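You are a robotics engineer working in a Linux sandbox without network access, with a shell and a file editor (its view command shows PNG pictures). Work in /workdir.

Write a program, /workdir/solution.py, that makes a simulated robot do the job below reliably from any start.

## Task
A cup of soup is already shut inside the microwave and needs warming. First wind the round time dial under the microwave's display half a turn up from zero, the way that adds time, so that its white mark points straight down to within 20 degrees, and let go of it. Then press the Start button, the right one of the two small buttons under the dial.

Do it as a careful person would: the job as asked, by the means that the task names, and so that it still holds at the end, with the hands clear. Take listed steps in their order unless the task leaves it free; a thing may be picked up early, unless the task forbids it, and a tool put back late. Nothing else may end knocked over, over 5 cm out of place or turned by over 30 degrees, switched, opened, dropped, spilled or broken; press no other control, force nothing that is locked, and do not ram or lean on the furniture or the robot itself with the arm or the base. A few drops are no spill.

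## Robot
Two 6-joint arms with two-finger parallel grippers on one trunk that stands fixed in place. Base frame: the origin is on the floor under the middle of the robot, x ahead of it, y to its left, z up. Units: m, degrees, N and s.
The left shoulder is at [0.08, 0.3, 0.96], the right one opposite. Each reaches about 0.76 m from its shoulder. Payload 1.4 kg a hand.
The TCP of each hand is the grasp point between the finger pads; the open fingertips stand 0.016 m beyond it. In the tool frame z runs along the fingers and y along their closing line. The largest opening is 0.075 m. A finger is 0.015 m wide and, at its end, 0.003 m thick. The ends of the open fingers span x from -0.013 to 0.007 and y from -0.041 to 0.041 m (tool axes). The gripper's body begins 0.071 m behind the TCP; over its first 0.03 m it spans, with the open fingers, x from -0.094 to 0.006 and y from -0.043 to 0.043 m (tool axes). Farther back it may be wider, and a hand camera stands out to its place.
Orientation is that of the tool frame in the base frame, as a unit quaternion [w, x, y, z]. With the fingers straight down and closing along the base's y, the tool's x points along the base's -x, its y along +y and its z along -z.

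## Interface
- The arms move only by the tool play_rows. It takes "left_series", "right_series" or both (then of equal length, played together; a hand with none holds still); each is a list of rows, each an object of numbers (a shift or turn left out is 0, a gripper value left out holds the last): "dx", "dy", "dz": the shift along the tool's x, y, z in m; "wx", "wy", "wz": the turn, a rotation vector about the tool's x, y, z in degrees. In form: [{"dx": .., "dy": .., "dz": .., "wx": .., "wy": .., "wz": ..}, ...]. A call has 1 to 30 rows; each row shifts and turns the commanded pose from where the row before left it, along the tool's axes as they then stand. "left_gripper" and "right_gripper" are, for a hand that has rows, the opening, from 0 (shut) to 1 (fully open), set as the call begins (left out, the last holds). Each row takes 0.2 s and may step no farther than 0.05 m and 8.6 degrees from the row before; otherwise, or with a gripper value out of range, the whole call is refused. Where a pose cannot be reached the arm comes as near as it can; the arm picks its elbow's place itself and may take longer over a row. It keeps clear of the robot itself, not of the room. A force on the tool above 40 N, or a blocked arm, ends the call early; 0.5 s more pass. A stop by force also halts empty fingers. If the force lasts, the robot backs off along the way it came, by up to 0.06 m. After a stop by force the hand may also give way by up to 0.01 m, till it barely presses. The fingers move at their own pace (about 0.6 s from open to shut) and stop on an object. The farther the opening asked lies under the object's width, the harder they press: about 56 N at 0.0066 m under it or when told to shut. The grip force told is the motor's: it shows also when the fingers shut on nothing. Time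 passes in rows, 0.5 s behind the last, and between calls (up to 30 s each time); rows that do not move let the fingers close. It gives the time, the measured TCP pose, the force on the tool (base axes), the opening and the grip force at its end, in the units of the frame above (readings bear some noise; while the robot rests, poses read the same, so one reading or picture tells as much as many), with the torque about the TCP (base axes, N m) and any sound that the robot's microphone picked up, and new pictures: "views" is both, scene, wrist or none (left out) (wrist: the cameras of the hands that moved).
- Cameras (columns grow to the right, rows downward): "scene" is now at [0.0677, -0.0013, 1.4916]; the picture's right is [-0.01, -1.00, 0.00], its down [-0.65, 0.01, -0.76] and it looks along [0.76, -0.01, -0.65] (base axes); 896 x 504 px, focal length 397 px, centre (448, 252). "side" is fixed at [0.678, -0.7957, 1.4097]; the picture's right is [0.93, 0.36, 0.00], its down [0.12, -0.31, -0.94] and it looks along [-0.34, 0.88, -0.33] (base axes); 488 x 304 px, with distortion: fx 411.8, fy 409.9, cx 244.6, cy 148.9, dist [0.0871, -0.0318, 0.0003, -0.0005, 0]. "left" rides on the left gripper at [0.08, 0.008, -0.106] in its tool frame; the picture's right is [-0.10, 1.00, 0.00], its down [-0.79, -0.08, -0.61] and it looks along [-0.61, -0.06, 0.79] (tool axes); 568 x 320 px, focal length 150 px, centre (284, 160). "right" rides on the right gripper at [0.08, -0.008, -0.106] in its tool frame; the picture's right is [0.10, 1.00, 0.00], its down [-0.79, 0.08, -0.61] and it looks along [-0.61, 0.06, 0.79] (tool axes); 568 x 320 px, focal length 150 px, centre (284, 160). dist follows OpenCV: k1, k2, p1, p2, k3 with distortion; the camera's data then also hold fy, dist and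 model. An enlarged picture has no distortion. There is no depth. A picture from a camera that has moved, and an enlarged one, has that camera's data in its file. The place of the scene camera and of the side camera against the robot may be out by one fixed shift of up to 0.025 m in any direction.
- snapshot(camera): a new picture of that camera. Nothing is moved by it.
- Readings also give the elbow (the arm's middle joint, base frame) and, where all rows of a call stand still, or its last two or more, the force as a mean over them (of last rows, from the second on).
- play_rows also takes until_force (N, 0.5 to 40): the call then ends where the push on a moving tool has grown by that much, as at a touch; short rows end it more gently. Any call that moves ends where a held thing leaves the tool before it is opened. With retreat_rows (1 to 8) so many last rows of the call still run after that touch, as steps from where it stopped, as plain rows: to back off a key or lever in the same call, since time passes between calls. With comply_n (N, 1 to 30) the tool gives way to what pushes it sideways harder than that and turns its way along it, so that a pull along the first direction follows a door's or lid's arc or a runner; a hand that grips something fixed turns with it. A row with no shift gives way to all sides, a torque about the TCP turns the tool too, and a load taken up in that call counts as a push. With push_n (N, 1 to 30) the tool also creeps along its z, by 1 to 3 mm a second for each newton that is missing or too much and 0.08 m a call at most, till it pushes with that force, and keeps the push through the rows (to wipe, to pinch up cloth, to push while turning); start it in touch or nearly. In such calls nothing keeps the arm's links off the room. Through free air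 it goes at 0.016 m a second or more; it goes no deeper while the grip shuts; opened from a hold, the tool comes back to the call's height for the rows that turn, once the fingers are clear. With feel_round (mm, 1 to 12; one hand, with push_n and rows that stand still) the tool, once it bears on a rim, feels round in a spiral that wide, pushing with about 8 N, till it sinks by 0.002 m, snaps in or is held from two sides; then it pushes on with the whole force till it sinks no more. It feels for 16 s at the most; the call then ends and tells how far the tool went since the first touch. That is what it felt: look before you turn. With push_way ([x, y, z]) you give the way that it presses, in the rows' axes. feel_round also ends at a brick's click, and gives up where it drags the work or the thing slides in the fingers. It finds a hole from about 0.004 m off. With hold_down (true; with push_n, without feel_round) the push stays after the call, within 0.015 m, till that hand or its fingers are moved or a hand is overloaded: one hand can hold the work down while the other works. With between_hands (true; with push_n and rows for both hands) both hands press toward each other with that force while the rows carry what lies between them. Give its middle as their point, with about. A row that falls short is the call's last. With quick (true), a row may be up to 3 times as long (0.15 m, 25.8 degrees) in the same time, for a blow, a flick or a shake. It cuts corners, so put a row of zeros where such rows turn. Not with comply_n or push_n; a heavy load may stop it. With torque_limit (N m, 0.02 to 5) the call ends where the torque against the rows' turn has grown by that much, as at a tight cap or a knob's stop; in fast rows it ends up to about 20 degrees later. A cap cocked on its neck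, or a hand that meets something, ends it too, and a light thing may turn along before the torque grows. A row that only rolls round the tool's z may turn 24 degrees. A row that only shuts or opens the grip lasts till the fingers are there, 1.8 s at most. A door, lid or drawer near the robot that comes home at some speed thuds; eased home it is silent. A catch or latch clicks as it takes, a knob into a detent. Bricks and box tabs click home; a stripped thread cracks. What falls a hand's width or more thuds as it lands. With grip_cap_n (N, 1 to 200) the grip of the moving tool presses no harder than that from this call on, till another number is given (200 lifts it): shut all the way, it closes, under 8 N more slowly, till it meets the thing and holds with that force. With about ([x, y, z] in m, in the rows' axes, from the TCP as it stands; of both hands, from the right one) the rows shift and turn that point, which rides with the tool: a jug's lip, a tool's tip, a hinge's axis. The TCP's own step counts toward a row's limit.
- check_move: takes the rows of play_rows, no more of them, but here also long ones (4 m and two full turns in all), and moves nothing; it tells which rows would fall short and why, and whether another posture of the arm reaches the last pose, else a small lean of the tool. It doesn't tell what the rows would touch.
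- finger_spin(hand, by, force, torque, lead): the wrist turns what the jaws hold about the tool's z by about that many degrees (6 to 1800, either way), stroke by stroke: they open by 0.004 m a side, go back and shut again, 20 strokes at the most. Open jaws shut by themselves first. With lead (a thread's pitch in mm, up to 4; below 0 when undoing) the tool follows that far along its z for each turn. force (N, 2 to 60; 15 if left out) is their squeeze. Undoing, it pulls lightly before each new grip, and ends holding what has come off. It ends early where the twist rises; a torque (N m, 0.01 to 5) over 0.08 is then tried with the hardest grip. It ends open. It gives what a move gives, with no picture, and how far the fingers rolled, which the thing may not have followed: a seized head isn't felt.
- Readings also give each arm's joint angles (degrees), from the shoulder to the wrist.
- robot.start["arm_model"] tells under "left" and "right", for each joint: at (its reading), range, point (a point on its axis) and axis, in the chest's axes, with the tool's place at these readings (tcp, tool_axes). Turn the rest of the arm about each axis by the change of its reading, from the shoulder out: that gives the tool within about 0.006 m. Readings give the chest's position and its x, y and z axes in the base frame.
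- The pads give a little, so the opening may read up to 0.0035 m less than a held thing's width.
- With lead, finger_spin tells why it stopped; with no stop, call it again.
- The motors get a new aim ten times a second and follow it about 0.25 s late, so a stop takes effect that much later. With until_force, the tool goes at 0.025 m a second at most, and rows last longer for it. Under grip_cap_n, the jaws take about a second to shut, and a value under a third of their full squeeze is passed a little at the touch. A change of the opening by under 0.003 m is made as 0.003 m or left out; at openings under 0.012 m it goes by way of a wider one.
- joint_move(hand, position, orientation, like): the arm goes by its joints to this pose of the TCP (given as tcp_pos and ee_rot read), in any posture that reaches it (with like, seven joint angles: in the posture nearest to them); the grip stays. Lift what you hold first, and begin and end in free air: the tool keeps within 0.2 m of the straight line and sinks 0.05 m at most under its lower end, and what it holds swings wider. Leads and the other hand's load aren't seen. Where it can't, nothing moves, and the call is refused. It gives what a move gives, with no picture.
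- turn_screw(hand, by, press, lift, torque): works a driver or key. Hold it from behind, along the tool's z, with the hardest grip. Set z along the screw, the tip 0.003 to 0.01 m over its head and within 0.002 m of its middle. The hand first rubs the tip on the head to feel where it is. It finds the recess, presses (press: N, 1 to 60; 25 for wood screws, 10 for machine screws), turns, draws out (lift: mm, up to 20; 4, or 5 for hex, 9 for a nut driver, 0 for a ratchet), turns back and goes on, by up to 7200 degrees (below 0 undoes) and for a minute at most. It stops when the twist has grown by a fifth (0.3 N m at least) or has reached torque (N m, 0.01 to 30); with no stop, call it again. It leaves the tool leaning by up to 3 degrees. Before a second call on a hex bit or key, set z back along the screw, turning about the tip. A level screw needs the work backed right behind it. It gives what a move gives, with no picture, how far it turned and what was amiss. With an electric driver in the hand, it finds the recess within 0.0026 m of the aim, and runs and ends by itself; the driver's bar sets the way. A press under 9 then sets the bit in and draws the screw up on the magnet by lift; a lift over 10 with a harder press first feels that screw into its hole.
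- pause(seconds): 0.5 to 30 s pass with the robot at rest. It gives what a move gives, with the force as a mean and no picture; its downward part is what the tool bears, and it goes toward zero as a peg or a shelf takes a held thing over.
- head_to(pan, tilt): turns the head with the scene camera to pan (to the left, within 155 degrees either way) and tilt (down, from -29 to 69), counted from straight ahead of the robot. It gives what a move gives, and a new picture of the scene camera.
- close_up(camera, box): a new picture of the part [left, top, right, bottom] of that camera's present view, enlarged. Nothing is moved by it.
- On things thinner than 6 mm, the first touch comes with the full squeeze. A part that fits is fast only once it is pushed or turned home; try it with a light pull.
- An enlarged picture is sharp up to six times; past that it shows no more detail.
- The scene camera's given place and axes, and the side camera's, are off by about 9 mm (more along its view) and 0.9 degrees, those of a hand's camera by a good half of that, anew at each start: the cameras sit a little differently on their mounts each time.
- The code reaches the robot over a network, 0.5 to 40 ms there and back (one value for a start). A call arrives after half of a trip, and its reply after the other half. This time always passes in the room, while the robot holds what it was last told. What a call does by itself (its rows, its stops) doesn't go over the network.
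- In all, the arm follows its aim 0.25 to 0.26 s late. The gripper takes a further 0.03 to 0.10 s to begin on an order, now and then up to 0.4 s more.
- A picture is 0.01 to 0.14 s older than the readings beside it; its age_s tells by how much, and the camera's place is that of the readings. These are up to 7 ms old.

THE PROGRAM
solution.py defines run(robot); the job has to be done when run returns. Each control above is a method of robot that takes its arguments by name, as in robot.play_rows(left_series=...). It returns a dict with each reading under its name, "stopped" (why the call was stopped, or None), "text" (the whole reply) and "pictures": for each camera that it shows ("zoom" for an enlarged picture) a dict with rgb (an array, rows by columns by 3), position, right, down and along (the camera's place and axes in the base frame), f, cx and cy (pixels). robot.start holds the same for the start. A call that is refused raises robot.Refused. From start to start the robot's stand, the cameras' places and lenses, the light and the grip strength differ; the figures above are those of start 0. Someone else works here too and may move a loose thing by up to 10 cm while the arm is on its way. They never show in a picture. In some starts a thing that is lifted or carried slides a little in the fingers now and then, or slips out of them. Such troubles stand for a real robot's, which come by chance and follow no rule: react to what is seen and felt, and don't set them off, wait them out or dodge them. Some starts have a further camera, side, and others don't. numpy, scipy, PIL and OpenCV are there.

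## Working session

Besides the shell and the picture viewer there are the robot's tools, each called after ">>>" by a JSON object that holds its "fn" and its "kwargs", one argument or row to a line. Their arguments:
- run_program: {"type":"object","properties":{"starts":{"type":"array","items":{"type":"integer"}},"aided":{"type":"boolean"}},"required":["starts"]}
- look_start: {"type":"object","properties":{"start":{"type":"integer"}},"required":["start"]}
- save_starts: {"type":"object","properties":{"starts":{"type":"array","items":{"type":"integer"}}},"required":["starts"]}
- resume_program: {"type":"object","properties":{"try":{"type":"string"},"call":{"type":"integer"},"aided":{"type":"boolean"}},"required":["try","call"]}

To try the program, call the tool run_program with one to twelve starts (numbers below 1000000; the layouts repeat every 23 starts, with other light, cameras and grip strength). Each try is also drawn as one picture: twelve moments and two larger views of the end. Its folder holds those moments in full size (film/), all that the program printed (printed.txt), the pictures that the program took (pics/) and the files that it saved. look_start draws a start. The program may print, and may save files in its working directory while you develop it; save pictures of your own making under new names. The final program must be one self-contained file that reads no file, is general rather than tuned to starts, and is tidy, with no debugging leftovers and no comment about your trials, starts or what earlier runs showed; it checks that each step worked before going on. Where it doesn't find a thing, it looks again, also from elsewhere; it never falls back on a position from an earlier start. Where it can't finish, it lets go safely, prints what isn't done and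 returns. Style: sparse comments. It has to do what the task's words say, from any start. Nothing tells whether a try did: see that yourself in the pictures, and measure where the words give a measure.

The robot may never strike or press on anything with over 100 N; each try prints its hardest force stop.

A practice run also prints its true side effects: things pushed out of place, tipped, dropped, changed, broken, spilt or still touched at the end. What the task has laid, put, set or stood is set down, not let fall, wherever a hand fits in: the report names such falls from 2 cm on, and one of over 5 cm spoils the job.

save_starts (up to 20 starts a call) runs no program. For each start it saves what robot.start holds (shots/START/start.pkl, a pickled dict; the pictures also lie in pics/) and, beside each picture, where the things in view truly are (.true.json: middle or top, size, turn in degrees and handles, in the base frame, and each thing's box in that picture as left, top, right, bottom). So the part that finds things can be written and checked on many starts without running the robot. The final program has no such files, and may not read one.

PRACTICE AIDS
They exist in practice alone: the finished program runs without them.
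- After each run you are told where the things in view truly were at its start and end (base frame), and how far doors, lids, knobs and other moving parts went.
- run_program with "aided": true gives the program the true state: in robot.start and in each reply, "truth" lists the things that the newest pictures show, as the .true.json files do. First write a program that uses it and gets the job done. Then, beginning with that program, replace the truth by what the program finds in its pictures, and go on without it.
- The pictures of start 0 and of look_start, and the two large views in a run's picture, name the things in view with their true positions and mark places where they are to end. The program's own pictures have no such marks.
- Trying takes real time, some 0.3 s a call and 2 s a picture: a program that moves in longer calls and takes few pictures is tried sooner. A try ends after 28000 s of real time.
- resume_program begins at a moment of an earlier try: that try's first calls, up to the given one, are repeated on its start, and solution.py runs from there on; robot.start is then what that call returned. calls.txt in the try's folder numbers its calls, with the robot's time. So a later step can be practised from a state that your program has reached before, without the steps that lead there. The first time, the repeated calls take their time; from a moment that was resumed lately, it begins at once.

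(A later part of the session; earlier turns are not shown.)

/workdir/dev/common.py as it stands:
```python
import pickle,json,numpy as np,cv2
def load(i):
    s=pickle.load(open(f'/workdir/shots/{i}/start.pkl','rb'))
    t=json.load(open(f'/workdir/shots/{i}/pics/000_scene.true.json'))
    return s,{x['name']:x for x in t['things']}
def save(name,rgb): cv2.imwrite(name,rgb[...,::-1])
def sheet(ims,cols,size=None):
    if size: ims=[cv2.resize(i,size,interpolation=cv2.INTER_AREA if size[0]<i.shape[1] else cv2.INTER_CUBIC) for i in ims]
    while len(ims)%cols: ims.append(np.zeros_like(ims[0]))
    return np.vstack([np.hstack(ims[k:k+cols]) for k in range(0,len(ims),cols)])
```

>>> {"fn": "run_program", "kwargs": {
  "starts": [0,1,2,3,4,5],
  "aided": true
}}

```text
start 0: the program ran to its end; ended at 23 s after 23 calls; force stops 0; side effects: none; picture: runs/004_start0/film.png
truly, at the start (base frame, m): microwave time dial middle [0.551, -0.018, 1.057], turned to 0.0 degrees (shut 0.0, open 330.0); microwave start button middle [0.56, -0.041, 0.949], slid to -0.0 (shut 0.0, open 0.002); slice of bread middle [0.427, -0.37, 0.907]; panino roll middle [0.432, -0.579, 0.914]; microwave door middle [0.576, 0.226, 1.051], turned to 0.0 degrees (shut 0.0, open 100.0); slice of bread middle [0.427, -0.22, 0.907]; microwave stop button middle [0.56, 0.003, 0.949], slid to -0.0 (shut 0.0, open 0.002); toaster browning dial middle [0.61, -0.26, 0.938], turned to 100.0 degrees (shut 0.0, open 250.0); side plate middle [0.428, -0.85, 0.908], turned -90.0 degrees
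truly, at the end (base frame, m): microwave time dial middle [0.551, -0.018, 1.057], turned to 0.0 degrees (shut 0.0, open 330.0); microwave start button middle [0.56, -0.041, 0.949], slid to -0.0 (shut 0.0, open 0.002); microwave stop button middle [0.56, 0.003, 0.949], slid to -0.0 (shut 0.0, open 0.002); toaster cancel button middle [0.613, -0.2, 0.938], slid to -0.0 (shut 0.0, open 0.002); slice of bread middle [0.427, -0.22, 0.907]; toaster browning dial middle [0.61, -0.26, 0.938], turned to 100.0 degrees (shut 0.0, open 250.0); microwave door middle [0.576, 0.226, 1.051], turned to 0.0 degrees (shut 0.0, open 100.0); toaster lever middle [0.719, -0.23, 1.026], slid to -0.0 (shut 0.0, open 0.076); toaster middle [0.75, -0.23, 0.995], turned -90.0 degrees; slice of bread middle [0.427, -0.37, 0.907]; coffee cup middle [0.757, 0.204, 0.985], turned -90.0 degrees; microwave turntable middle [0.756, 0.217, 0.948], turned to 0.0 degrees (shut 0.0, open 90.0)
truly, parts that move: microwave time dial turns from 0 (shut) to 330 (open) degrees: 0 at the start, 0 to 0 on the way, 0 at the end; microwave start button slides from 0 (shut) to 2 (open) mm: -0 at the start, -0 to -0 on the way, -0 at the end; microwave door turns from 0 (shut) to 100 (open) degrees: 0 at the start, 0 to 0 on the way, 0 at the end; microwave stop button slides from 0 (shut) to 2 (open) mm: -0 at the start, -0 to -0 on the way, -0 at the end; toaster browning dial turns from 0 (shut) to 250 (open) degrees: 100 at the start, 100 to 100 on the way, 100 at the end; toaster cancel button slides from 0 (shut) to 2 (open) mm: -0 at the start, -0 to -0 on the way, -0 at the end; toaster lever slides from 0 (shut) to 76 (open) mm: -0 at the start, -0 to -0 on the way, -0 at the end; microwave turntable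 turns from 0 (shut) to 90 (open) degrees: 0 at the start, 0 to 0 on the way, 0 at the end
front t 4.8 cmd [ 0.38 -0.28  1.12] err mm [-0.9  0.5  2.5] rot [-0.1  0.2  0.4] F [1.0, -0.6, 2.2] T [-0.01, 0.07, 0.04] gap 0.0751 0.1 None [7.3, -46.3, 0.0, 144.5, -8.0, 96.9, -0.1]
0.1 0 t 7.8 cmd [ 0.451 -0.018  1.057] err mm [-0.4 -2.7 -4.1] rot [ 0.4  0.2 -0.4] F [-2.2, -4.0, 0.1] T [0.05, 0.05, 0.05] gap 0.0751 0.0 None [51.3, 9.7, 0.0, 123.1, -42.4, 141.7, 0.7]
0.1 0 t 9.0 cmd [ 0.451 -0.018  1.057] err mm [ 1.2 -0.6 -0.2] rot [-0.2 -0.2  0. ] F [-1.5, -2.6, 0.8] T [0.06, 0.0, -0.03] gap 0.0751 0.0 None [51.3, 9.9, 0.0, 122.4, -42.7, 141.3, -0.5]
0.1 -90 t 12.6 cmd [ 0.451 -0.018  1.057] err mm [3.  0.6 7.7] rot [ 0.7 -0.5 -0. ] F [1.3, -0.5, 1.0] T [0.01, 0.03, 0.03] gap 0.0751 0.0 None [55.1, 21.4, 0.0, 116.9, -49.2, 145.1, -90.1]
0.1 -90 t 13.7 cmd [ 0.451 -0.018  1.057] err mm [ 0.4  0.8 -0.5] rot [-0.2 -0.1  0.1] F [0.3, 0.7, 0.9] T [0.0, 0.04, 0.03] gap 0.0751 0.2 None [55.4, 22.0, 0.0, 118.0, -50.3, 145.3, -90.5]
0.05 -90 t 15.1 cmd [ 0.501 -0.018  1.057] err mm [-3.4 -1.6 -3.2] rot [-0.5  0.1 -0.2] F [-2.6, -3.2, 0.5] T [0.0, -0.03, -0.05] gap 0.0751 0.1 None [50.1, 27.1, 0.0, 110.6, -47.6, 140.4, -90.4]
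0.05 -90 t 16.3 cmd [ 0.501 -0.018  1.057] err mm [-1.   0.9 -1.1] rot [-0.2 -0.   0.2] F [-2.7, -2.5, 1.3] T [-0.02, -0.02, -0.06] gap 0.0751 0.1 None [50.0, 27.3, 0.0, 109.8, -47.1, 139.8, -90.2]
 t 17.3 cmd [ 0.461 -0.018  1.057] err mm [ 5.7  2.3 -6.3] rot [-0.8  0.9  0.3] F [4.0, 3.8, -0.7] T [-0.08, 0.04, 0.05] gap 0.0 39.4 None [53.7, 23.9, 0.0, 115.4, -47.8, 143.5, -89.5]
b 0.08 t 18.9 cmd [ 0.4848 -0.041   0.9764] err mm [-3.  -1.9  1.5] rot [ 0.5 -0.8 -0.6] F [-1.1, -1.8, -1.8] T [0.0, -0.04, -0.02] gap 0.0 39.5 None [48.7, 23.1, 0.0, 113.1, -18.2, 135.6, -68.7]
b 0.08 t 20.0 cmd [ 0.4848 -0.041   0.9764] err mm [-0.3  0.3  3.2] rot [ 0.5 -0.2  0. ] F [-2.5, -1.7, 0.3] T [0.0, -0.06, 0.0] gap 0.0 39.9 None [48.5, 23.2, 0.0, 111.9, -16.6, 134.6, -68.7]
b 0.05 t 21.5 cmd [ 0.513  -0.041   0.9661] err mm [-1.6 -0.7 -0.7] rot [-0.2  0.6 -0.2] F [-4.2, -3.8, 0.2] T [-0.01, 0.01, 0.01] gap 0.0 39.8 None [45.7, 28.2, 0.0, 107.7, -17.5, 132.3, -70.1]
b 0.05 t 22.6 cmd [ 0.513  -0.041   0.9661] err mm [0.9 1.2 2.5] rot [ 0.1 -0.3  0.1] F [-1.3, -1.1, 0.7] T [-0.01, -0.01, -0.03] gap 0.0 39.6 None [45.6, 28.3, 0.0, 107.5, -18.7, 132.1, -71.0]

start 1: the program ran to its end; ended at 23 s after 24 calls; force stops 0; side effects: none; picture: runs/004_start1/film.png
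truly, at the start (base frame, m): microwave time dial middle [0.601, -0.069, 1.057], turned to 0.0 degrees (shut 0.0, open 330.0); microwave start button middle [0.61, -0.091, 0.949], slid to -0.0 (shut 0.0, open 0.002); slice of bread middle [0.477, -0.27, 0.907]; slice of bread middle [0.477, -0.42, 0.907]; toaster browning dial middle [0.66, -0.31, 0.938], turned to 100.0 degrees (shut 0.0, open 250.0); toaster cancel button middle [0.663, -0.25, 0.938], slid to -0.0 (shut 0.0, open 0.002); panino roll middle [0.482, -0.629, 0.914]; microwave door middle [0.626, 0.176, 1.051], turned to 0.0 degrees (shut 0.0, open 100.0); microwave stop button middle [0.61, -0.047, 0.949], slid to -0.0 (shut 0.0, open 0.002); right pan cupboard door middle [0.4, -0.199, 0.484], turned to 0.0 degrees (shut 0.0, open 100.0); left pan cupboard door middle [0.4, 0.199, 0.484], turned to 0.0 degrees (shut 0.0, open 100.0)
truly, at the end (base frame, m): microwave time dial middle [0.601, -0.069, 1.057], turned to 0.0 degrees (shut 0.0, open 330.0); microwave start button middle [0.61, -0.091, 0.949], slid to -0.0 (shut 0.0, open 0.002); microwave stop button middle [0.61, -0.047, 0.949], slid to -0.0 (shut 0.0, open 0.002); toaster cancel button middle [0.663, -0.25, 0.938], slid to -0.0 (shut 0.0, open 0.002); slice of bread middle [0.477, -0.27, 0.907]; toaster browning dial middle [0.66, -0.31, 0.938], turned to 100.0 degrees (shut 0.0, open 250.0); toaster lever middle [0.769, -0.28, 1.026], slid to -0.0 (shut 0.0, open 0.076); microwave door middle [0.626, 0.176, 1.051], turned to 0.0 degrees (shut 0.0, open 100.0); toaster middle [0.8, -0.28, 0.995], turned -90.0 degrees; slice of bread middle [0.477, -0.42, 0.907]; coffee cup middle [0.807, 0.154, 0.985], turned -90.0 degrees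; microwave turntable middle [0.807, 0.167, 0.948], turned to 0.0 degrees (shut 0.0, open 90.0); left pan cupboard door middle [0.4, 0.199, 0.484], turned to 0.0 degrees (shut 0.0, open 100.0)
truly, parts that move: microwave time dial turns from 0 (shut) to 330 (open) degrees: 0 at the start, 0 to 0 on the way, 0 at the end; microwave start button slides from 0 (shut) to 2 (open) mm: -0 at the start, -0 to -0 on the way, -0 at the end; toaster browning dial turns from 0 (shut) to 250 (open) degrees: 100 at the start, 100 to 100 on the way, 100 at the end; toaster cancel button slides from 0 (shut) to 2 (open) mm: -0 at the start, -0 to -0 on the way, -0 at the end; microwave door turns from 0 (shut) to 100 (open) degrees: 0 at the start, 0 to 0 on the way, 0 at the end; microwave stop button slides from 0 (shut) to 2 (open) mm: -0 at the start, -0 to -0 on the way, -0 at the end; right pan cupboard door turns from 0 (shut) to 100 (open) degrees: 0 at the start, 0 to 0 on the way, 0 at the end; left pan cupboard door turns from 0 (shut) to 100 (open) degrees: 0 at the start, 0 to 0 on the way, 0 at the end
t 2.7 cmd [ 0.3064 -0.3002  1.    ] err mm [-0.5 -0.9 -4.7] rot [ 0.   0.8 -0.1] F [-0.2, -0.1, -3.6] T [-0.02, -0.07, -0.05] gap 0.0749 0.0 None [-0.4, 4.5, 0.0, 96.6, 79.6, 89.7, -0.2]
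front t 6.2 cmd [ 0.38 -0.28  1.12] err mm [-1.1  1.5  6.6] rot [ 0.3 -0.5  0.3] F [1.6, -1.2, 2.4] T [-0.02, 0.05, 0.02] gap 0.0749 0.1 None [7.8, -46.4, 0.0, 144.0, -8.1, 97.5, 0.2]
0.1 0 t 8.9 cmd [ 0.501 -0.069  1.057] err mm [-1.9 -1.5 -1.4] rot [-0.2 -0.2 -0.1] F [-3.0, -3.1, 0.0] T [0.05, -0.01, 0.03] gap 0.0749 0.1 None [40.1, 9.1, 0.0, 123.6, -43.0, 130.2, -0.4]
0.1 0 t 10.0 cmd [ 0.501 -0.069  1.057] err mm [-0.2 -1.1  0.9] rot [ 0.  -0.5 -0.2] F [-2.9, -1.8, 0.1] T [0.03, -0.06, 0.02] gap 0.0749 0.1 None [40.0, 9.3, 0.0, 123.1, -43.0, 130.1, -0.4]
0.1 -90 t 13.6 cmd [ 0.501 -0.069  1.057] err mm [3.8 1.3 4.6] rot [ 0.7 -0.2 -0.1] F [0.1, -0.8, 1.8] T [-0.04, 0.05, 0.03] gap 0.0749 0.0 None [44.8, 20.6, 0.0, 118.5, -49.5, 134.9, -89.6]
0.1 -90 t 14.7 cmd [ 0.501 -0.069  1.057] err mm [ 0.4 -0.5 -1.7] rot [-0.3  0.1  0. ] F [0.8, 0.4, 1.5] T [-0.05, 0.04, 0.02] gap 0.0749 0.0 None [44.9, 20.6, 0.0, 120.1, -50.6, 135.0, -90.3]
0.05 -90 t 16.0 cmd [ 0.551 -0.069  1.057] err mm [-3.5 -0.7 -0.7] rot [-0.2 -0.3 -0.2] F [-3.6, -1.9, 0.8] T [0.02, -0.05, -0.05] gap 0.0749 0.1 None [40.6, 27.0, 0.0, 110.7, -48.1, 130.8, -90.5]
0.05 -90 t 17.1 cmd [ 0.551 -0.069  1.057] err mm [-0.2  1.4 -2.9] rot [-0.3  0.5  0.1] F [-2.5, -2.4, -0.3] T [0.02, -0.06, -0.04] gap 0.0749 0.1 None [40.4, 27.3, 0.0, 109.7, -46.4, 130.3, -89.8]
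 t 18.1 cmd [ 0.511 -0.069  1.057] err mm [ 6.3  1.2 -6.1] rot [-0.7  1.1  0.2] F [4.7, 3.4, -1.6] T [-0.04, 0.08, 0.05] gap 0.0 37.0 None [43.5, 22.8, 0.0, 116.8, -48.2, 133.2, -89.7]
b 0.08 t 19.6 cmd [ 0.5348 -0.091   0.9764] err mm [-3.3 -0.2  8.3] rot [ 0.8 -1.5 -0.3] F [-3.2, -3.3, 0.2] T [-0.01, -0.07, -0.04] gap 0.0 37.1 None [38.8, 22.8, 0.0, 113.5, -23.1, 126.4, -74.8]
b 0.08 t 20.7 cmd [ 0.5348 -0.091   0.9764] err mm [-0.1  0.7 -1.1] rot [ 0.2 -0.1  0.3] F [-2.1, -1.7, -1.0] T [0.06, -0.04, -0.02] gap 0.0 36.9 None [38.5, 24.1, 0.0, 112.7, -22.1, 125.6, -74.8]
b 0.05 t 21.8 cmd [ 0.563  -0.091   0.9661] err mm [-0.8 -1.5  2.1] rot [-0.  -0.  -0.4] F [-3.6, -2.7, 1.1] T [0.05, -0.03, -0.05] gap 0.0 36.8 None [36.1, 29.0, 0.0, 107.1, -21.7, 124.0, -75.8]
b 0.05 t 23.0 cmd [ 0.563  -0.091   0.9661] err mm [-0.7 -0.5 -0.9] rot [-0.3  0.3 -0.2] F [-1.8, -2.9, 0.9] T [0.01, 0.0, -0.03] gap 0.0 36.8 None [36.1, 29.4, 0.0, 107.0, -21.7, 123.8, -75.9]

start 2: the program ran to its end; ended at 24 s after 24 calls; force stops 0; side effects: none; picture: runs/004_start2/film.png
truly, at the start (base frame, m): microwave time dial middle [0.601, -0.018, 1.057], turned to 0.0 degrees (shut 0.0, open 330.0); microwave start button middle [0.61, -0.041, 0.949], slid to -0.0 (shut 0.0, open 0.002); slice of bread middle [0.477, -0.37, 0.907]; slice of bread middle [0.477, -0.22, 0.907]; panino roll middle [0.482, -0.579, 0.914]; toaster browning dial middle [0.66, -0.26, 0.938], turned to 100.0 degrees (shut 0.0, open 250.0); microwave door middle [0.626, 0.226, 1.051], turned to 0.0 degrees (shut 0.0, open 100.0); toaster cancel button middle [0.663, -0.2, 0.938], slid to -0.0 (shut 0.0, open 0.002); left pan cupboard door middle [0.4, 0.249, 0.484], turned to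 0.0 degrees (shut 0.0, open 100.0); microwave stop button middle [0.61, 0.003, 0.949], slid to -0.0 (shut 0.0, open 0.002); right pan cupboard door middle [0.4, -0.149, 0.484], turned to 0.0 degrees (shut 0.0, open 100.0)
truly, at the end (base frame, m): microwave time dial middle [0.601, -0.018, 1.057], turned to 0.0 degrees (shut 0.0, open 330.0); microwave start button middle [0.61, -0.041, 0.949], slid to -0.0 (shut 0.0, open 0.002); microwave stop button middle [0.61, 0.003, 0.949], slid to -0.0 (shut 0.0, open 0.002); toaster cancel button middle [0.663, -0.2, 0.938], slid to -0.0 (shut 0.0, open 0.002); slice of bread middle [0.477, -0.22, 0.907]; toaster browning dial middle [0.66, -0.26, 0.938], turned to 100.0 degrees (shut 0.0, open 250.0); microwave door middle [0.626, 0.226, 1.051], turned to 0.0 degrees (shut 0.0, open 100.0); toaster lever middle [0.769, -0.23, 1.026], slid to -0.0 (shut 0.0, open 0.076); toaster middle [0.8, -0.23, 0.995], turned -90.0 degrees; slice of bread middle [0.477, -0.37, 0.907]; coffee cup middle [0.807, 0.204, 0.985], turned -90.0 degrees; microwave turntable middle [0.807, 0.217, 0.948], turned to 0.0 degrees (shut 0.0, open 90.0); left pan cupboard door middle [0.4, 0.249, 0.484], turned to 0.0 degrees (shut 0.0, open 100.0)
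truly, parts that move: microwave time dial turns from 0 (shut) to 330 (open) degrees: 0 at the start, 0 to 0 on the way, 0 at the end; microwave start button slides from 0 (shut) to 2 (open) mm: -0 at the start, -0 to -0 on the way, -0 at the end; toaster browning dial turns from 0 (shut) to 250 (open) degrees: 100 at the start, 100 to 100 on the way, 100 at the end; microwave door turns from 0 (shut) to 100 (open) degrees: 0 at the start, 0 to 0 on the way, 0 at the end; toaster cancel button slides from 0 (shut) to 2 (open) mm: -0 at the start, -0 to -0 on the way, -0 at the end; left pan cupboard door turns from 0 (shut) to 100 (open) degrees: 0 at the start, 0 to 0 on the way, 0 at the end; microwave stop button slides from 0 (shut) to 2 (open) mm: -0 at the start, -0 to -0 on the way, -0 at the end; right pan cupboard door turns from 0 (shut) to 100 (open) degrees: 0 at the start, 0 to 0 on the way, 0 at the end
up t 2.5 cmd [ 0.305 -0.302  1.   ] err mm [-1.2  0.3 -5.2] rot [0.  0.9 0.1] F [-1.0, -0.8, -3.0] T [0.02, -0.03, 0.03] gap 0.0749 0.2 None [-0.2, 4.3, 0.0, 96.9, 79.7, 90.2, -0.3]
front t 6.2 cmd [ 0.38 -0.28  1.12] err mm [-1.6 -1.1  7.7] rot [ 0.2 -1.   0.1] F [0.3, 0.7, 3.6] T [0.02, 0.07, -0.01] gap 0.0749 0.0 None [6.9, -46.7, 0.0, 144.4, -8.6, 96.8, 0.2]
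0.1 0 t 9.2 cmd [ 0.501 -0.018  1.057] err mm [-0.5 -1.9 -3.6] rot [-0.3  0.3  0.3] F [-2.5, -3.4, -0.4] T [-0.03, 0.06, 0.04] gap 0.0749 0.1 None [45.5, 16.1, 0.0, 114.8, -40.4, 135.3, 0.0]
0.1 0 t 10.3 cmd [ 0.501 -0.018  1.057] err mm [ 0.9 -0.1  1.9] rot [ 0.3 -0.3  0. ] F [-2.7, -2.8, -0.9] T [0.04, 0.03, 0.03] gap 0.0749 0.1 None [45.7, 16.3, 0.0, 113.7, -40.4, 135.7, 0.0]
0.1 -90 t 13.8 cmd [ 0.501 -0.018  1.057] err mm [1.2 1.3 4. ] rot [ 0.7 -0.1 -0.3] F [0.8, -0.5, 1.3] T [0.03, 0.03, 0.01] gap 0.0749 0.0 None [49.9, 27.2, 0.0, 108.5, -45.9, 140.2, -89.4]
0.1 -90 t 15.0 cmd [ 0.501 -0.018  1.057] err mm [0.8 0.1 1.8] rot [-0.  -0.2 -0.2] F [2.0, 0.2, 1.3] T [0.01, 0.0, 0.0] gap 0.0749 0.1 None [49.9, 27.4, 0.0, 109.1, -46.9, 140.2, -90.3]
0.05 -90 t 16.3 cmd [ 0.551 -0.018  1.057] err mm [-3.  -1.4 -2.6] rot [-0.6  0.2 -0.1] F [-2.4, -2.0, -0.2] T [0.04, -0.01, -0.07] gap 0.0749 0.0 None [45.3, 33.3, 0.0, 100.5, -43.5, 135.4, -90.4]
0.05 -90 t 17.4 cmd [ 0.551 -0.018  1.057] err mm [-0.6 -0.1  0.6] rot [-0.1  0.   0.1] F [-4.3, -3.5, 0.7] T [0.0, -0.06, -0.06] gap 0.0749 0.0 None [45.1, 33.4, 0.0, 99.6, -43.0, 135.0, -90.1]
 t 18.9 cmd [ 0.511 -0.018  1.057] err mm [  4.6   3.1 -11.3] rot [-1.1  1.   0.4] F [3.5, 2.9, -0.9] T [-0.04, 0.05, 0.04] gap 0.0 37.4 None [48.6, 30.1, 0.0, 107.0, -45.7, 138.2, -90.0]
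b 0.08 t 20.4 cmd [ 0.5348 -0.041   0.9764] err mm [-3.8 -0.1  5.4] rot [ 0.6 -1.1 -0.6] F [-0.9, -0.8, -0.6] T [0.01, -0.02, -0.04] gap 0.0 36.4 None [44.0, 29.3, 0.0, 103.2, -16.7, 131.4, -71.7]
b 0.08 t 21.5 cmd [ 0.5348 -0.041   0.9764] err mm [ 0.1 -0.4  4.6] rot [ 0.5 -0.3  0.1] F [-3.8, -3.1, -0.2] T [0.05, -0.05, -0.02] gap 0.0 37.3 None [43.5, 29.5, 0.0, 102.5, -15.9, 130.1, -71.8]
b 0.05 t 22.9 cmd [ 0.563  -0.041   0.9661] err mm [-1.1 -0.7 -0.7] rot [-0.1  0.5  0.1] F [-5.0, -2.7, 1.1] T [0.02, -0.02, -0.04] gap 0.0 37.9 None [41.1, 34.9, 0.0, 97.2, -15.8, 127.9, -73.2]
b 0.05 t 24.0 cmd [ 0.563  -0.041   0.9661] err mm [ 0.1 -0.1 -2. ] rot [-0.1  0.3  0.2] F [-4.3, -2.0, 0.8] T [0.01, 0.05, -0.04] gap 0.0 37.2 None [41.1, 35.3, 0.0, 97.2, -16.4, 127.9, -73.4]

start 3: the program ran to its end; ended at 23 s after 23 calls; force stops 0; side effects: none; picture: runs/004_start3/film.png
truly, at the start (base frame, m): microwave time dial middle [0.551, -0.018, 1.057], turned to 0.0 degrees (shut 0.0, open 330.0); microwave start button middle [0.56, -0.041, 0.949], slid to -0.0 (shut 0.0, open 0.002); slice of bread middle [0.427, -0.37, 0.907]; panino roll middle [0.432, -0.579, 0.914]; microwave door middle [0.576, 0.226, 1.051], turned to 0.0 degrees (shut 0.0, open 100.0); slice of bread middle [0.427, -0.22, 0.907]; microwave stop button middle [0.56, 0.003, 0.949], slid to -0.0 (shut 0.0, open 0.002); toaster browning dial middle [0.61, -0.26, 0.938], turned to 100.0 degrees (shut 0.0, open 250.0); side plate middle [0.428, -0.85, 0.908], turned -90.0 degrees
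truly, at the end (base frame, m): microwave time dial middle [0.551, -0.018, 1.057], turned to 0.0 degrees (shut 0.0, open 330.0); microwave start button middle [0.56, -0.041, 0.949], slid to -0.0 (shut 0.0, open 0.002); microwave stop button middle [0.56, 0.003, 0.949], slid to -0.0 (shut 0.0, open 0.002); toaster cancel button middle [0.613, -0.2, 0.938], slid to -0.0 (shut 0.0, open 0.002); slice of bread middle [0.427, -0.22, 0.907]; toaster browning dial middle [0.61, -0.26, 0.938], turned to 100.0 degrees (shut 0.0, open 250.0); microwave door middle [0.576, 0.226, 1.051], turned to 0.0 degrees (shut 0.0, open 100.0); toaster lever middle [0.719, -0.23, 1.026], slid to -0.0 (shut 0.0, open 0.076); toaster middle [0.75, -0.23, 0.995], turned -90.0 degrees; slice of bread middle [0.427, -0.37, 0.907]; coffee cup middle [0.757, 0.204, 0.985], turned -90.0 degrees; microwave turntable middle [0.756, 0.217, 0.948], turned to 0.0 degrees (shut 0.0, open 90.0)
truly, parts that move: microwave time dial turns from 0 (shut) to 330 (open) degrees: 0 at the start, 0 to 0 on the way, 0 at the end; microwave start button slides from 0 (shut) to 2 (open) mm: -0 at the start, -0 to -0 on the way, -0 at the end; microwave door turns from 0 (shut) to 100 (open) degrees: 0 at the start, 0 to 0 on the way, 0 at the end; microwave stop button slides from 0 (shut) to 2 (open) mm: -0 at the start, -0 to -0 on the way, -0 at the end; toaster browning dial turns from 0 (shut) to 250 (open) degrees: 100 at the start, 100 to 100 on the way, 100 at the end; toaster cancel button slides from 0 (shut) to 2 (open) mm: -0 at the start, -0 to -0 on the way, -0 at the end; toaster lever slides from 0 (shut) to 76 (open) mm: -0 at the start, -0 to -0 on the way, -0 at the end; microwave turntable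 turns from 0 (shut) to 90 (open) degrees: 0 at the start, 0 to 0 on the way, 0 at the end
front t 5.0 cmd [ 0.38 -0.28  1.12] err mm [1.3 2.  3.9] rot [0.  0.  0.3] F [0.1, -1.3, 1.8] T [-0.07, 0.04, 0.03] gap 0.075 0.1 None [7.9, -45.7, 0.0, 144.2, -8.5, 97.6, -0.1]
0.1 0 t 8.0 cmd [ 0.451 -0.018  1.057] err mm [-2.6 -4.  -9.3] rot [0.  0.6 0. ] F [-2.4, -3.2, -0.1] T [0.02, 0.03, 0.04] gap 0.075 0.1 None [51.3, 9.5, 0.0, 124.2, -42.8, 141.3, 0.7]
0.1 0 t 9.2 cmd [ 0.451 -0.018  1.057] err mm [ 1.2 -0.4  2.6] rot [ 0.5 -0.5  0. ] F [-2.4, -3.3, -1.2] T [0.1, -0.03, 0.03] gap 0.075 0.0 None [51.3, 9.6, 0.0, 122.3, -42.6, 141.2, -0.1]
0.1 -90 t 12.8 cmd [ 0.451 -0.018  1.057] err mm [2.9 1.7 6.9] rot [ 0.2 -0.5 -0.2] F [0.4, -0.7, 2.7] T [0.0, 0.03, 0.0] gap 0.075 0.1 None [55.3, 21.8, 0.0, 116.6, -49.3, 145.5, -90.4]
0.1 -90 t 13.9 cmd [ 0.451 -0.018  1.057] err mm [-0.4  0.6 -0.3] rot [-0.1 -0.2 -0.1] F [0.7, 0.7, 1.5] T [-0.02, -0.01, 0.06] gap 0.075 0.0 None [55.5, 22.0, 0.0, 118.0, -50.3, 145.6, -90.4]
0.05 -90 t 15.3 cmd [ 0.501 -0.018  1.057] err mm [-4.5 -1.7 -3.2] rot [-0.3 -0.1 -0.5] F [-3.4, -3.3, 0.6] T [-0.03, -0.05, -0.06] gap 0.075 0.1 None [50.2, 27.1, 0.0, 110.8, -48.1, 140.6, -90.5]
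0.05 -90 t 16.5 cmd [ 0.501 -0.018  1.057] err mm [ 0.3  2.4 -0.7] rot [-0.2  0.2  0.4] F [-2.5, -3.1, 0.8] T [0.0, -0.05, 0.0] gap 0.075 0.1 None [50.0, 27.4, 0.0, 109.3, -46.4, 139.5, -90.0]
 t 18.0 cmd [ 0.461 -0.018  1.057] err mm [ 4.6  1.2 -7.9] rot [-0.7  0.9  0.3] F [2.4, 3.5, -0.6] T [-0.06, 0.04, 0.06] gap 0.0 45.3 None [53.8, 23.8, 0.0, 115.9, -48.2, 143.5, -89.5]
b 0.08 t 19.5 cmd [ 0.4848 -0.041   0.9764] err mm [-3.   0.3  5.5] rot [ 0.3 -0.5 -0.1] F [-1.6, -1.6, -0.6] T [-0.02, -0.08, 0.02] gap 0.0 45.1 None [48.8, 22.8, 0.0, 112.2, -16.7, 135.3, -68.8]
b 0.08 t 20.7 cmd [ 0.4848 -0.041   0.9764] err mm [-0.5 -0.9  4.2] rot [ 0.3 -0.4 -0.2] F [-3.4, -2.3, 0.0] T [-0.01, -0.03, -0.01] gap 0.0 45.1 None [48.5, 23.0, 0.0, 112.1, -16.7, 135.0, -68.8]
b 0.05 t 22.1 cmd [ 0.513  -0.041   0.9661] err mm [-1.7 -1.9 -3.3] rot [-0.   0.5  0. ] F [-3.5, -2.8, 2.1] T [-0.03, 0.07, -0.03] gap 0.0 45.3 None [45.5, 28.2, 0.0, 108.4, -18.6, 132.0, -70.3]
b 0.05 t 23.3 cmd [ 0.513  -0.041   0.9661] err mm [1.7 0.9 2.6] rot [ 0.7 -0.2 -0. ] F [-4.2, -2.3, -0.7] T [0.08, -0.04, -0.04] gap 0.0 45.7 None [45.5, 28.3, 0.0, 107.3, -18.5, 131.9, -70.4]

start 4: the program ran to its end; ended at 24 s after 24 calls; force stops 0; side effects: none; picture: runs/004_start4/film.png
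truly, at the start (base frame, m): microwave time dial middle [0.601, -0.069, 1.057], turned to 0.0 degrees (shut 0.0, open 330.0); microwave start button middle [0.61, -0.091, 0.949], slid to -0.0 (shut 0.0, open 0.002); slice of bread middle [0.477, -0.27, 0.907]; slice of bread middle [0.477, -0.42, 0.907]; toaster browning dial middle [0.66, -0.31, 0.938], turned to 100.0 degrees (shut 0.0, open 250.0); toaster cancel button middle [0.663, -0.25, 0.938], slid to -0.0 (shut 0.0, open 0.002); panino roll middle [0.482, -0.629, 0.914]; microwave door middle [0.626, 0.176, 1.051], turned to 0.0 degrees (shut 0.0, open 100.0); microwave stop button middle [0.61, -0.047, 0.949], slid to -0.0 (shut 0.0, open 0.002); right pan cupboard door middle [0.4, -0.199, 0.484], turned to 0.0 degrees (shut 0.0, open 100.0); left pan cupboard door middle [0.4, 0.199, 0.484], turned to 0.0 degrees (shut 0.0, open 100.0)
truly, at the end (base frame, m): microwave time dial middle [0.601, -0.069, 1.057], turned to 0.0 degrees (shut 0.0, open 330.0); microwave start button middle [0.61, -0.091, 0.949], slid to -0.0 (shut 0.0, open 0.002); microwave stop button middle [0.61, -0.047, 0.949], slid to -0.0 (shut 0.0, open 0.002); toaster cancel button middle [0.663, -0.25, 0.938], slid to -0.0 (shut 0.0, open 0.002); slice of bread middle [0.477, -0.27, 0.907]; toaster browning dial middle [0.66, -0.31, 0.938], turned to 100.0 degrees (shut 0.0, open 250.0); microwave door middle [0.626, 0.176, 1.051], turned to 0.0 degrees (shut 0.0, open 100.0); toaster lever middle [0.769, -0.28, 1.026], slid to -0.0 (shut 0.0, open 0.076); toaster middle [0.8, -0.28, 0.995], turned -90.0 degrees; slice of bread middle [0.477, -0.42, 0.907]; coffee cup middle [0.807, 0.154, 0.985], turned -90.0 degrees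; microwave turntable middle [0.807, 0.167, 0.948], turned to 0.0 degrees (shut 0.0, open 90.0); left pan cupboard door middle [0.4, 0.199, 0.484], turned to 0.0 degrees (shut 0.0, open 100.0)
truly, parts that move: microwave time dial turns from 0 (shut) to 330 (open) degrees: 0 at the start, 0 to 0 on the way, 0 at the end; microwave start button slides from 0 (shut) to 2 (open) mm: -0 at the start, -0 to -0 on the way, -0 at the end; toaster browning dial turns from 0 (shut) to 250 (open) degrees: 100 at the start, 100 to 100 on the way, 100 at the end; toaster cancel button slides from 0 (shut) to 2 (open) mm: -0 at the start, -0 to -0 on the way, -0 at the end; microwave door turns from 0 (shut) to 100 (open) degrees: 0 at the start, 0 to 0 on the way, 0 at the end; microwave stop button slides from 0 (shut) to 2 (open) mm: -0 at the start, -0 to -0 on the way, -0 at the end; right pan cupboard door turns from 0 (shut) to 100 (open) degrees: 0 at the start, 0 to 0 on the way, 0 at the end; left pan cupboard door turns from 0 (shut) to 100 (open) degrees: 0 at the start, 0 to 0 on the way, 0 at the end
up t 2.6 cmd [ 0.3032 -0.3002  1.    ] err mm [-1.9  0.4 -3.6] rot [0.  0.7 0. ] F [-3.3, 0.2, -3.4] T [0.03, -0.03, 0.04] gap 0.0751 0.1 None [-0.2, 4.0, 0.0, 97.0, 80.3, 89.5, -0.1]
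front t 6.3 cmd [ 0.38 -0.28  1.12] err mm [ 0.3 -0.4  5.1] rot [ 0.3 -0.3  0.3] F [0.7, -1.2, 0.8] T [0.02, 0.08, 0.01] gap 0.0751 0.1 None [6.9, -46.1, 0.0, 144.2, -8.4, 96.7, 0.3]
0.1 0 t 9.1 cmd [ 0.501 -0.069  1.057] err mm [ 0.9 -2.5 -3.6] rot [-0.5  0.2  0. ] F [-2.6, -3.3, -0.4] T [0.02, 0.06, 0.02] gap 0.0751 0.1 None [39.7, 9.6, 0.0, 123.1, -42.4, 129.7, -0.3]
0.1 0 t 10.2 cmd [ 0.501 -0.069  1.057] err mm [1.5 0.  3. ] rot [ 0.1 -0.3 -0.4] F [-2.2, -2.7, -1.0] T [-0.01, -0.02, 0.02] gap 0.0751 0.0 None [40.1, 9.5, 0.0, 122.1, -42.1, 130.5, -0.2]
0.1 -90 t 13.8 cmd [ 0.501 -0.069  1.057] err mm [1.3 0.9 5.5] rot [ 0.6 -0.6  0. ] F [-0.2, -0.7, 2.8] T [0.0, 0.03, 0.06] gap 0.0751 0.1 None [45.0, 20.2, 0.0, 119.2, -50.1, 135.0, -89.9]
0.1 -90 t 14.9 cmd [ 0.501 -0.069  1.057] err mm [ 0.  -0.4  0.2] rot [ 0.1 -0.1 -0.1] F [0.4, -0.9, 1.5] T [-0.04, -0.02, 0.01] gap 0.0751 0.1 None [45.0, 20.4, 0.0, 120.0, -50.4, 135.0, -89.9]
0.05 -90 t 16.3 cmd [ 0.551 -0.069  1.057] err mm [-5.6  0.  -3.9] rot [-0.2  0.2 -0.2] F [-3.1, -2.4, 0.0] T [0.06, -0.02, -0.03] gap 0.0751 0.0 None [40.8, 26.8, 0.0, 111.2, -47.8, 131.0, -90.1]
0.05 -90 t 17.4 cmd [ 0.551 -0.069  1.057] err mm [-0.6  0.1 -1.6] rot [-0.  -0.1  0.1] F [-3.8, -1.5, -0.1] T [0.02, -0.06, -0.08] gap 0.0751 0.0 None [40.3, 27.2, 0.0, 110.2, -47.6, 130.1, -90.1]
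 t 18.9 cmd [ 0.511 -0.069  1.057] err mm [ 6.8  1.6 -5. ] rot [-0.6  0.7  0.3] F [3.3, 2.9, -1.2] T [-0.01, 0.0, 0.05] gap 0.0 41.5 None [43.4, 23.0, 0.0, 116.8, -48.9, 133.2, -90.0]
b 0.08 t 20.4 cmd [ 0.5348 -0.091   0.9764] err mm [-4.8  0.   7.8] rot [ 0.2 -1.  -0.4] F [-4.6, -2.6, 0.5] T [-0.01, -0.05, -0.04] gap 0.0 41.5 None [39.0, 22.8, 0.0, 113.1, -21.7, 126.9, -74.8]
b 0.08 t 21.5 cmd [ 0.5348 -0.091   0.9764] err mm [-0.6 -0.5 -3.6] rot [-0.2  0.6  0.2] F [-4.3, -1.8, -0.1] T [0.0, -0.03, -0.07] gap 0.0 41.3 None [38.4, 24.2, 0.0, 112.6, -21.3, 125.6, -74.6]
b 0.05 t 22.7 cmd [ 0.563  -0.091   0.9661] err mm [-0.7 -1.6  0.7] rot [ 0.3  0.2 -0.1] F [-3.6, -2.6, 0.5] T [0.0, -0.01, -0.08] gap 0.0 41.6 None [36.0, 29.0, 0.0, 107.4, -22.0, 123.5, -75.6]
b 0.05 t 23.8 cmd [ 0.563  -0.091   0.9661] err mm [1.6 0.5 0.1] rot [-0.  -0.1  0. ] F [-2.4, -2.5, 0.5] T [0.01, -0.05, -0.01] gap 0.0 41.3 None [36.1, 29.7, 0.0, 106.8, -22.4, 123.6, -76.1]

start 5: the program ran to its end; ended at 24 s after 24 calls; force stops 0; side effects: none; picture: runs/004_start5/film.png
truly, at the start (base frame, m): microwave time dial middle [0.601, -0.018, 1.057], turned to 0.0 degrees (shut 0.0, open 330.0); microwave start button middle [0.61, -0.041, 0.949], slid to -0.0 (shut 0.0, open 0.002); slice of bread middle [0.477, -0.37, 0.907]; slice of bread middle [0.477, -0.22, 0.907]; panino roll middle [0.482, -0.579, 0.914]; toaster browning dial middle [0.66, -0.26, 0.938], turned to 100.0 degrees (shut 0.0, open 250.0); microwave door middle [0.626, 0.226, 1.051], turned to 0.0 degrees (shut 0.0, open 100.0); left pan cupboard door middle [0.4, 0.249, 0.484], turned to 0.0 degrees (shut 0.0, open 100.0); microwave stop button middle [0.61, 0.003, 0.949], slid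 to -0.0 (shut 0.0, open 0.002); right pan cupboard door middle [0.4, -0.149, 0.484], turned to 0.0 degrees (shut 0.0, open 100.0)
truly, at the end (base frame, m): microwave time dial middle [0.601, -0.018, 1.057], turned to 0.0 degrees (shut 0.0, open 330.0); microwave start button middle [0.61, -0.041, 0.949], slid to -0.0 (shut 0.0, open 0.002); microwave stop button middle [0.61, 0.003, 0.949], slid to -0.0 (shut 0.0, open 0.002); slice of bread middle [0.477, -0.22, 0.907]; toaster browning dial middle [0.66, -0.26, 0.938], turned to 100.0 degrees (shut 0.0, open 250.0); microwave door middle [0.626, 0.226, 1.051], turned to 0.0 degrees (shut 0.0, open 100.0); toaster lever middle [0.769, -0.23, 1.026], slid to -0.0 (shut 0.0, open 0.076); toaster middle [0.8, -0.23, 0.995], turned -90.0 degrees; slice of bread middle [0.477, -0.37, 0.907]; coffee cup middle [0.807, 0.204, 0.985], turned -90.0 degrees; microwave turntable middle [0.807, 0.217, 0.948], turned to 0.0 degrees (shut 0.0, open 90.0); left pan cupboard door middle [0.4, 0.249, 0.484], turned to 0.0 degrees (shut 0.0, open 100.0)
truly, parts that move: microwave time dial turns from 0 (shut) to 330 (open) degrees: 0 at the start, 0 to 0 on the way, 0 at the end; microwave start button slides from 0 (shut) to 2 (open) mm: -0 at the start, -0 to -0 on the way, -0 at the end; toaster browning dial turns from 0 (shut) to 250 (open) degrees: 100 at the start, 100 to 100 on the way, 100 at the end; microwave door turns from 0 (shut) to 100 (open) degrees: 0 at the start, 0 to 0 on the way, 0 at the end; left pan cupboard door turns from 0 (shut) to 100 (open) degrees: 0 at the start, 0 to 0 on the way, 0 at the end; microwave stop button slides from 0 (shut) to 2 (open) mm: -0 at the start, -0 to -0 on the way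, -0 at the end; right pan cupboard door turns from 0 (shut) to 100 (open) degrees: 0 at the start, 0 to 0 on the way, 0 at the end; toaster cancel button slides from 0 (shut) to 2 (open) mm: -0 at the start, -0 to -0 on the way, -0 at the end
up t 2.4 cmd [ 0.3048 -0.3001  1.    ] err mm [-1.7  0.3 -4.1] rot [-0.   0.8  0.1] F [-1.8, -0.7, -2.7] T [0.01, -0.06, 0.08] gap 0.0749 0.0 None [-0.1, 4.1, 0.0, 96.9, 79.9, 89.7, -0.3]
front t 6.0 cmd [ 0.38 -0.28  1.12] err mm [-1.3  0.1  5.7] rot [ 0.2 -0.6 -0.1] F [2.2, -1.0, -0.3] T [0.07, -0.06, 0.01] gap 0.0749 0.0 None [7.7, -46.6, 0.0, 144.5, -8.7, 97.8, 0.2]
0.1 0 t 9.0 cmd [ 0.501 -0.018  1.057] err mm [ 0.4 -4.  -1.1] rot [ 0.  -0.   0.2] F [-5.0, -3.4, -1.4] T [0.0, -0.03, -0.05] gap 0.0749 0.0 None [45.3, 15.9, 0.0, 114.8, -40.6, 135.3, 0.1]
0.1 0 t 10.1 cmd [ 0.501 -0.018  1.057] err mm [0.  0.3 2.4] rot [ 0.3 -0.2  0. ] F [-2.7, -2.6, -0.7] T [0.04, -0.04, 0.02] gap 0.0749 0.0 None [45.8, 16.1, 0.0, 113.9, -40.4, 135.7, 0.0]
0.1 -90 t 13.6 cmd [ 0.501 -0.018  1.057] err mm [2.1 1.3 2. ] rot [ 0.1 -0.2 -0.2] F [-0.5, -1.2, 1.1] T [0.01, -0.02, 0.0] gap 0.0749 0.1 None [49.8, 27.7, 0.0, 108.6, -46.5, 140.0, -90.1]
0.1 -90 t 14.8 cmd [ 0.501 -0.018  1.057] err mm [ 0.5  0.9 -1.3] rot [-0.2  0.1 -0.2] F [1.0, 0.6, 1.1] T [-0.02, 0.07, 0.03] gap 0.0749 0.0 None [49.9, 27.6, 0.0, 109.3, -46.8, 140.1, -90.1]
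0.05 -90 t 16.1 cmd [ 0.551 -0.018  1.057] err mm [-3.4 -0.8  0.9] rot [-0.  -0.3  0.1] F [-3.4, -4.5, 0.7] T [0.03, -0.06, -0.03] gap 0.0749 0.0 None [45.3, 33.1, 0.0, 100.5, -44.0, 135.3, -90.3]
0.05 -90 t 17.2 cmd [ 0.551 -0.018  1.057] err mm [-0.7  1.1 -0.5] rot [-0.3  0.2 -0.1] F [-4.5, -3.9, 0.5] T [0.01, -0.04, 0.0] gap 0.0749 0.0 None [45.3, 33.6, 0.0, 99.3, -42.6, 135.3, -90.1]
 t 18.6 cmd [ 0.511 -0.018  1.057] err mm [ 6.5  2.2 -9.1] rot [-0.6  0.9  0.2] F [2.6, 2.6, -1.5] T [-0.03, 0.02, 0.05] gap 0.0 42.9 None [48.4, 30.1, 0.0, 106.5, -45.2, 138.2, -89.6]
b 0.08 t 20.1 cmd [ 0.5348 -0.041   0.9764] err mm [-3.1 -0.5  2.5] rot [-0.2 -0.4  0.1] F [0.5, 0.5, -0.2] T [-0.09, 0.03, -0.01] gap 0.0 42.7 None [43.8, 29.5, 0.0, 103.4, -16.7, 130.7, -72.4]
b 0.08 t 21.3 cmd [ 0.5348 -0.041   0.9764] err mm [-1.5 -0.2  3.1] rot [ 0.3 -0.4  0.2] F [-2.3, -1.3, -0.3] T [-0.03, -0.03, -0.04] gap 0.0 43.4 None [43.6, 29.5, 0.0, 103.1, -16.5, 130.3, -72.1]
b 0.05 t 22.7 cmd [ 0.563  -0.041   0.9661] err mm [-1.  -2.5 -0.1] rot [ 0.1  0.4 -0.6] F [-2.4, -3.7, 0.7] T [-0.05, 0.06, -0.04] gap 0.0 43.1 None [41.0, 34.9, 0.0, 97.1, -15.6, 128.4, -72.7]
b 0.05 t 23.8 cmd [ 0.563  -0.041   0.9661] err mm [0.4 0.  1.7] rot [0.2 0.  0.1] F [-3.0, -2.2, 0.2] T [-0.03, 0.04, -0.02] gap 0.0 43.1 None [41.1, 35.0, 0.0, 97.0, -16.3, 128.0, -73.3]
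```

```bash
cd /workdir/dev; cat >> common.py <<'E'
def runlog(name):
    return pickle.load(open(f'/workdir/runs/{name}/log.pkl','rb'))
def pic(r):
    p=r['pictures'];return p.get('zoom') or p.get('right') or p['scene']
E
python3 -c "
from common import *
ims=[];ims2=[]
for i in range(6):
    L=dict(runlog(f'004_start{i}'))
    if i<4: ims+=[pic(L[k])['rgb'] for k in ('tips_start','w_front','tips_front')]
    if i<4: ims2+=[pic(L[k])['rgb'] for k in ('z0.05_-90','zb0.08','zb0.05')]
save('z.png',sheet(ims,3));save('z2.png',sheet(ims2,3))
"
```

```text
(no output)
```

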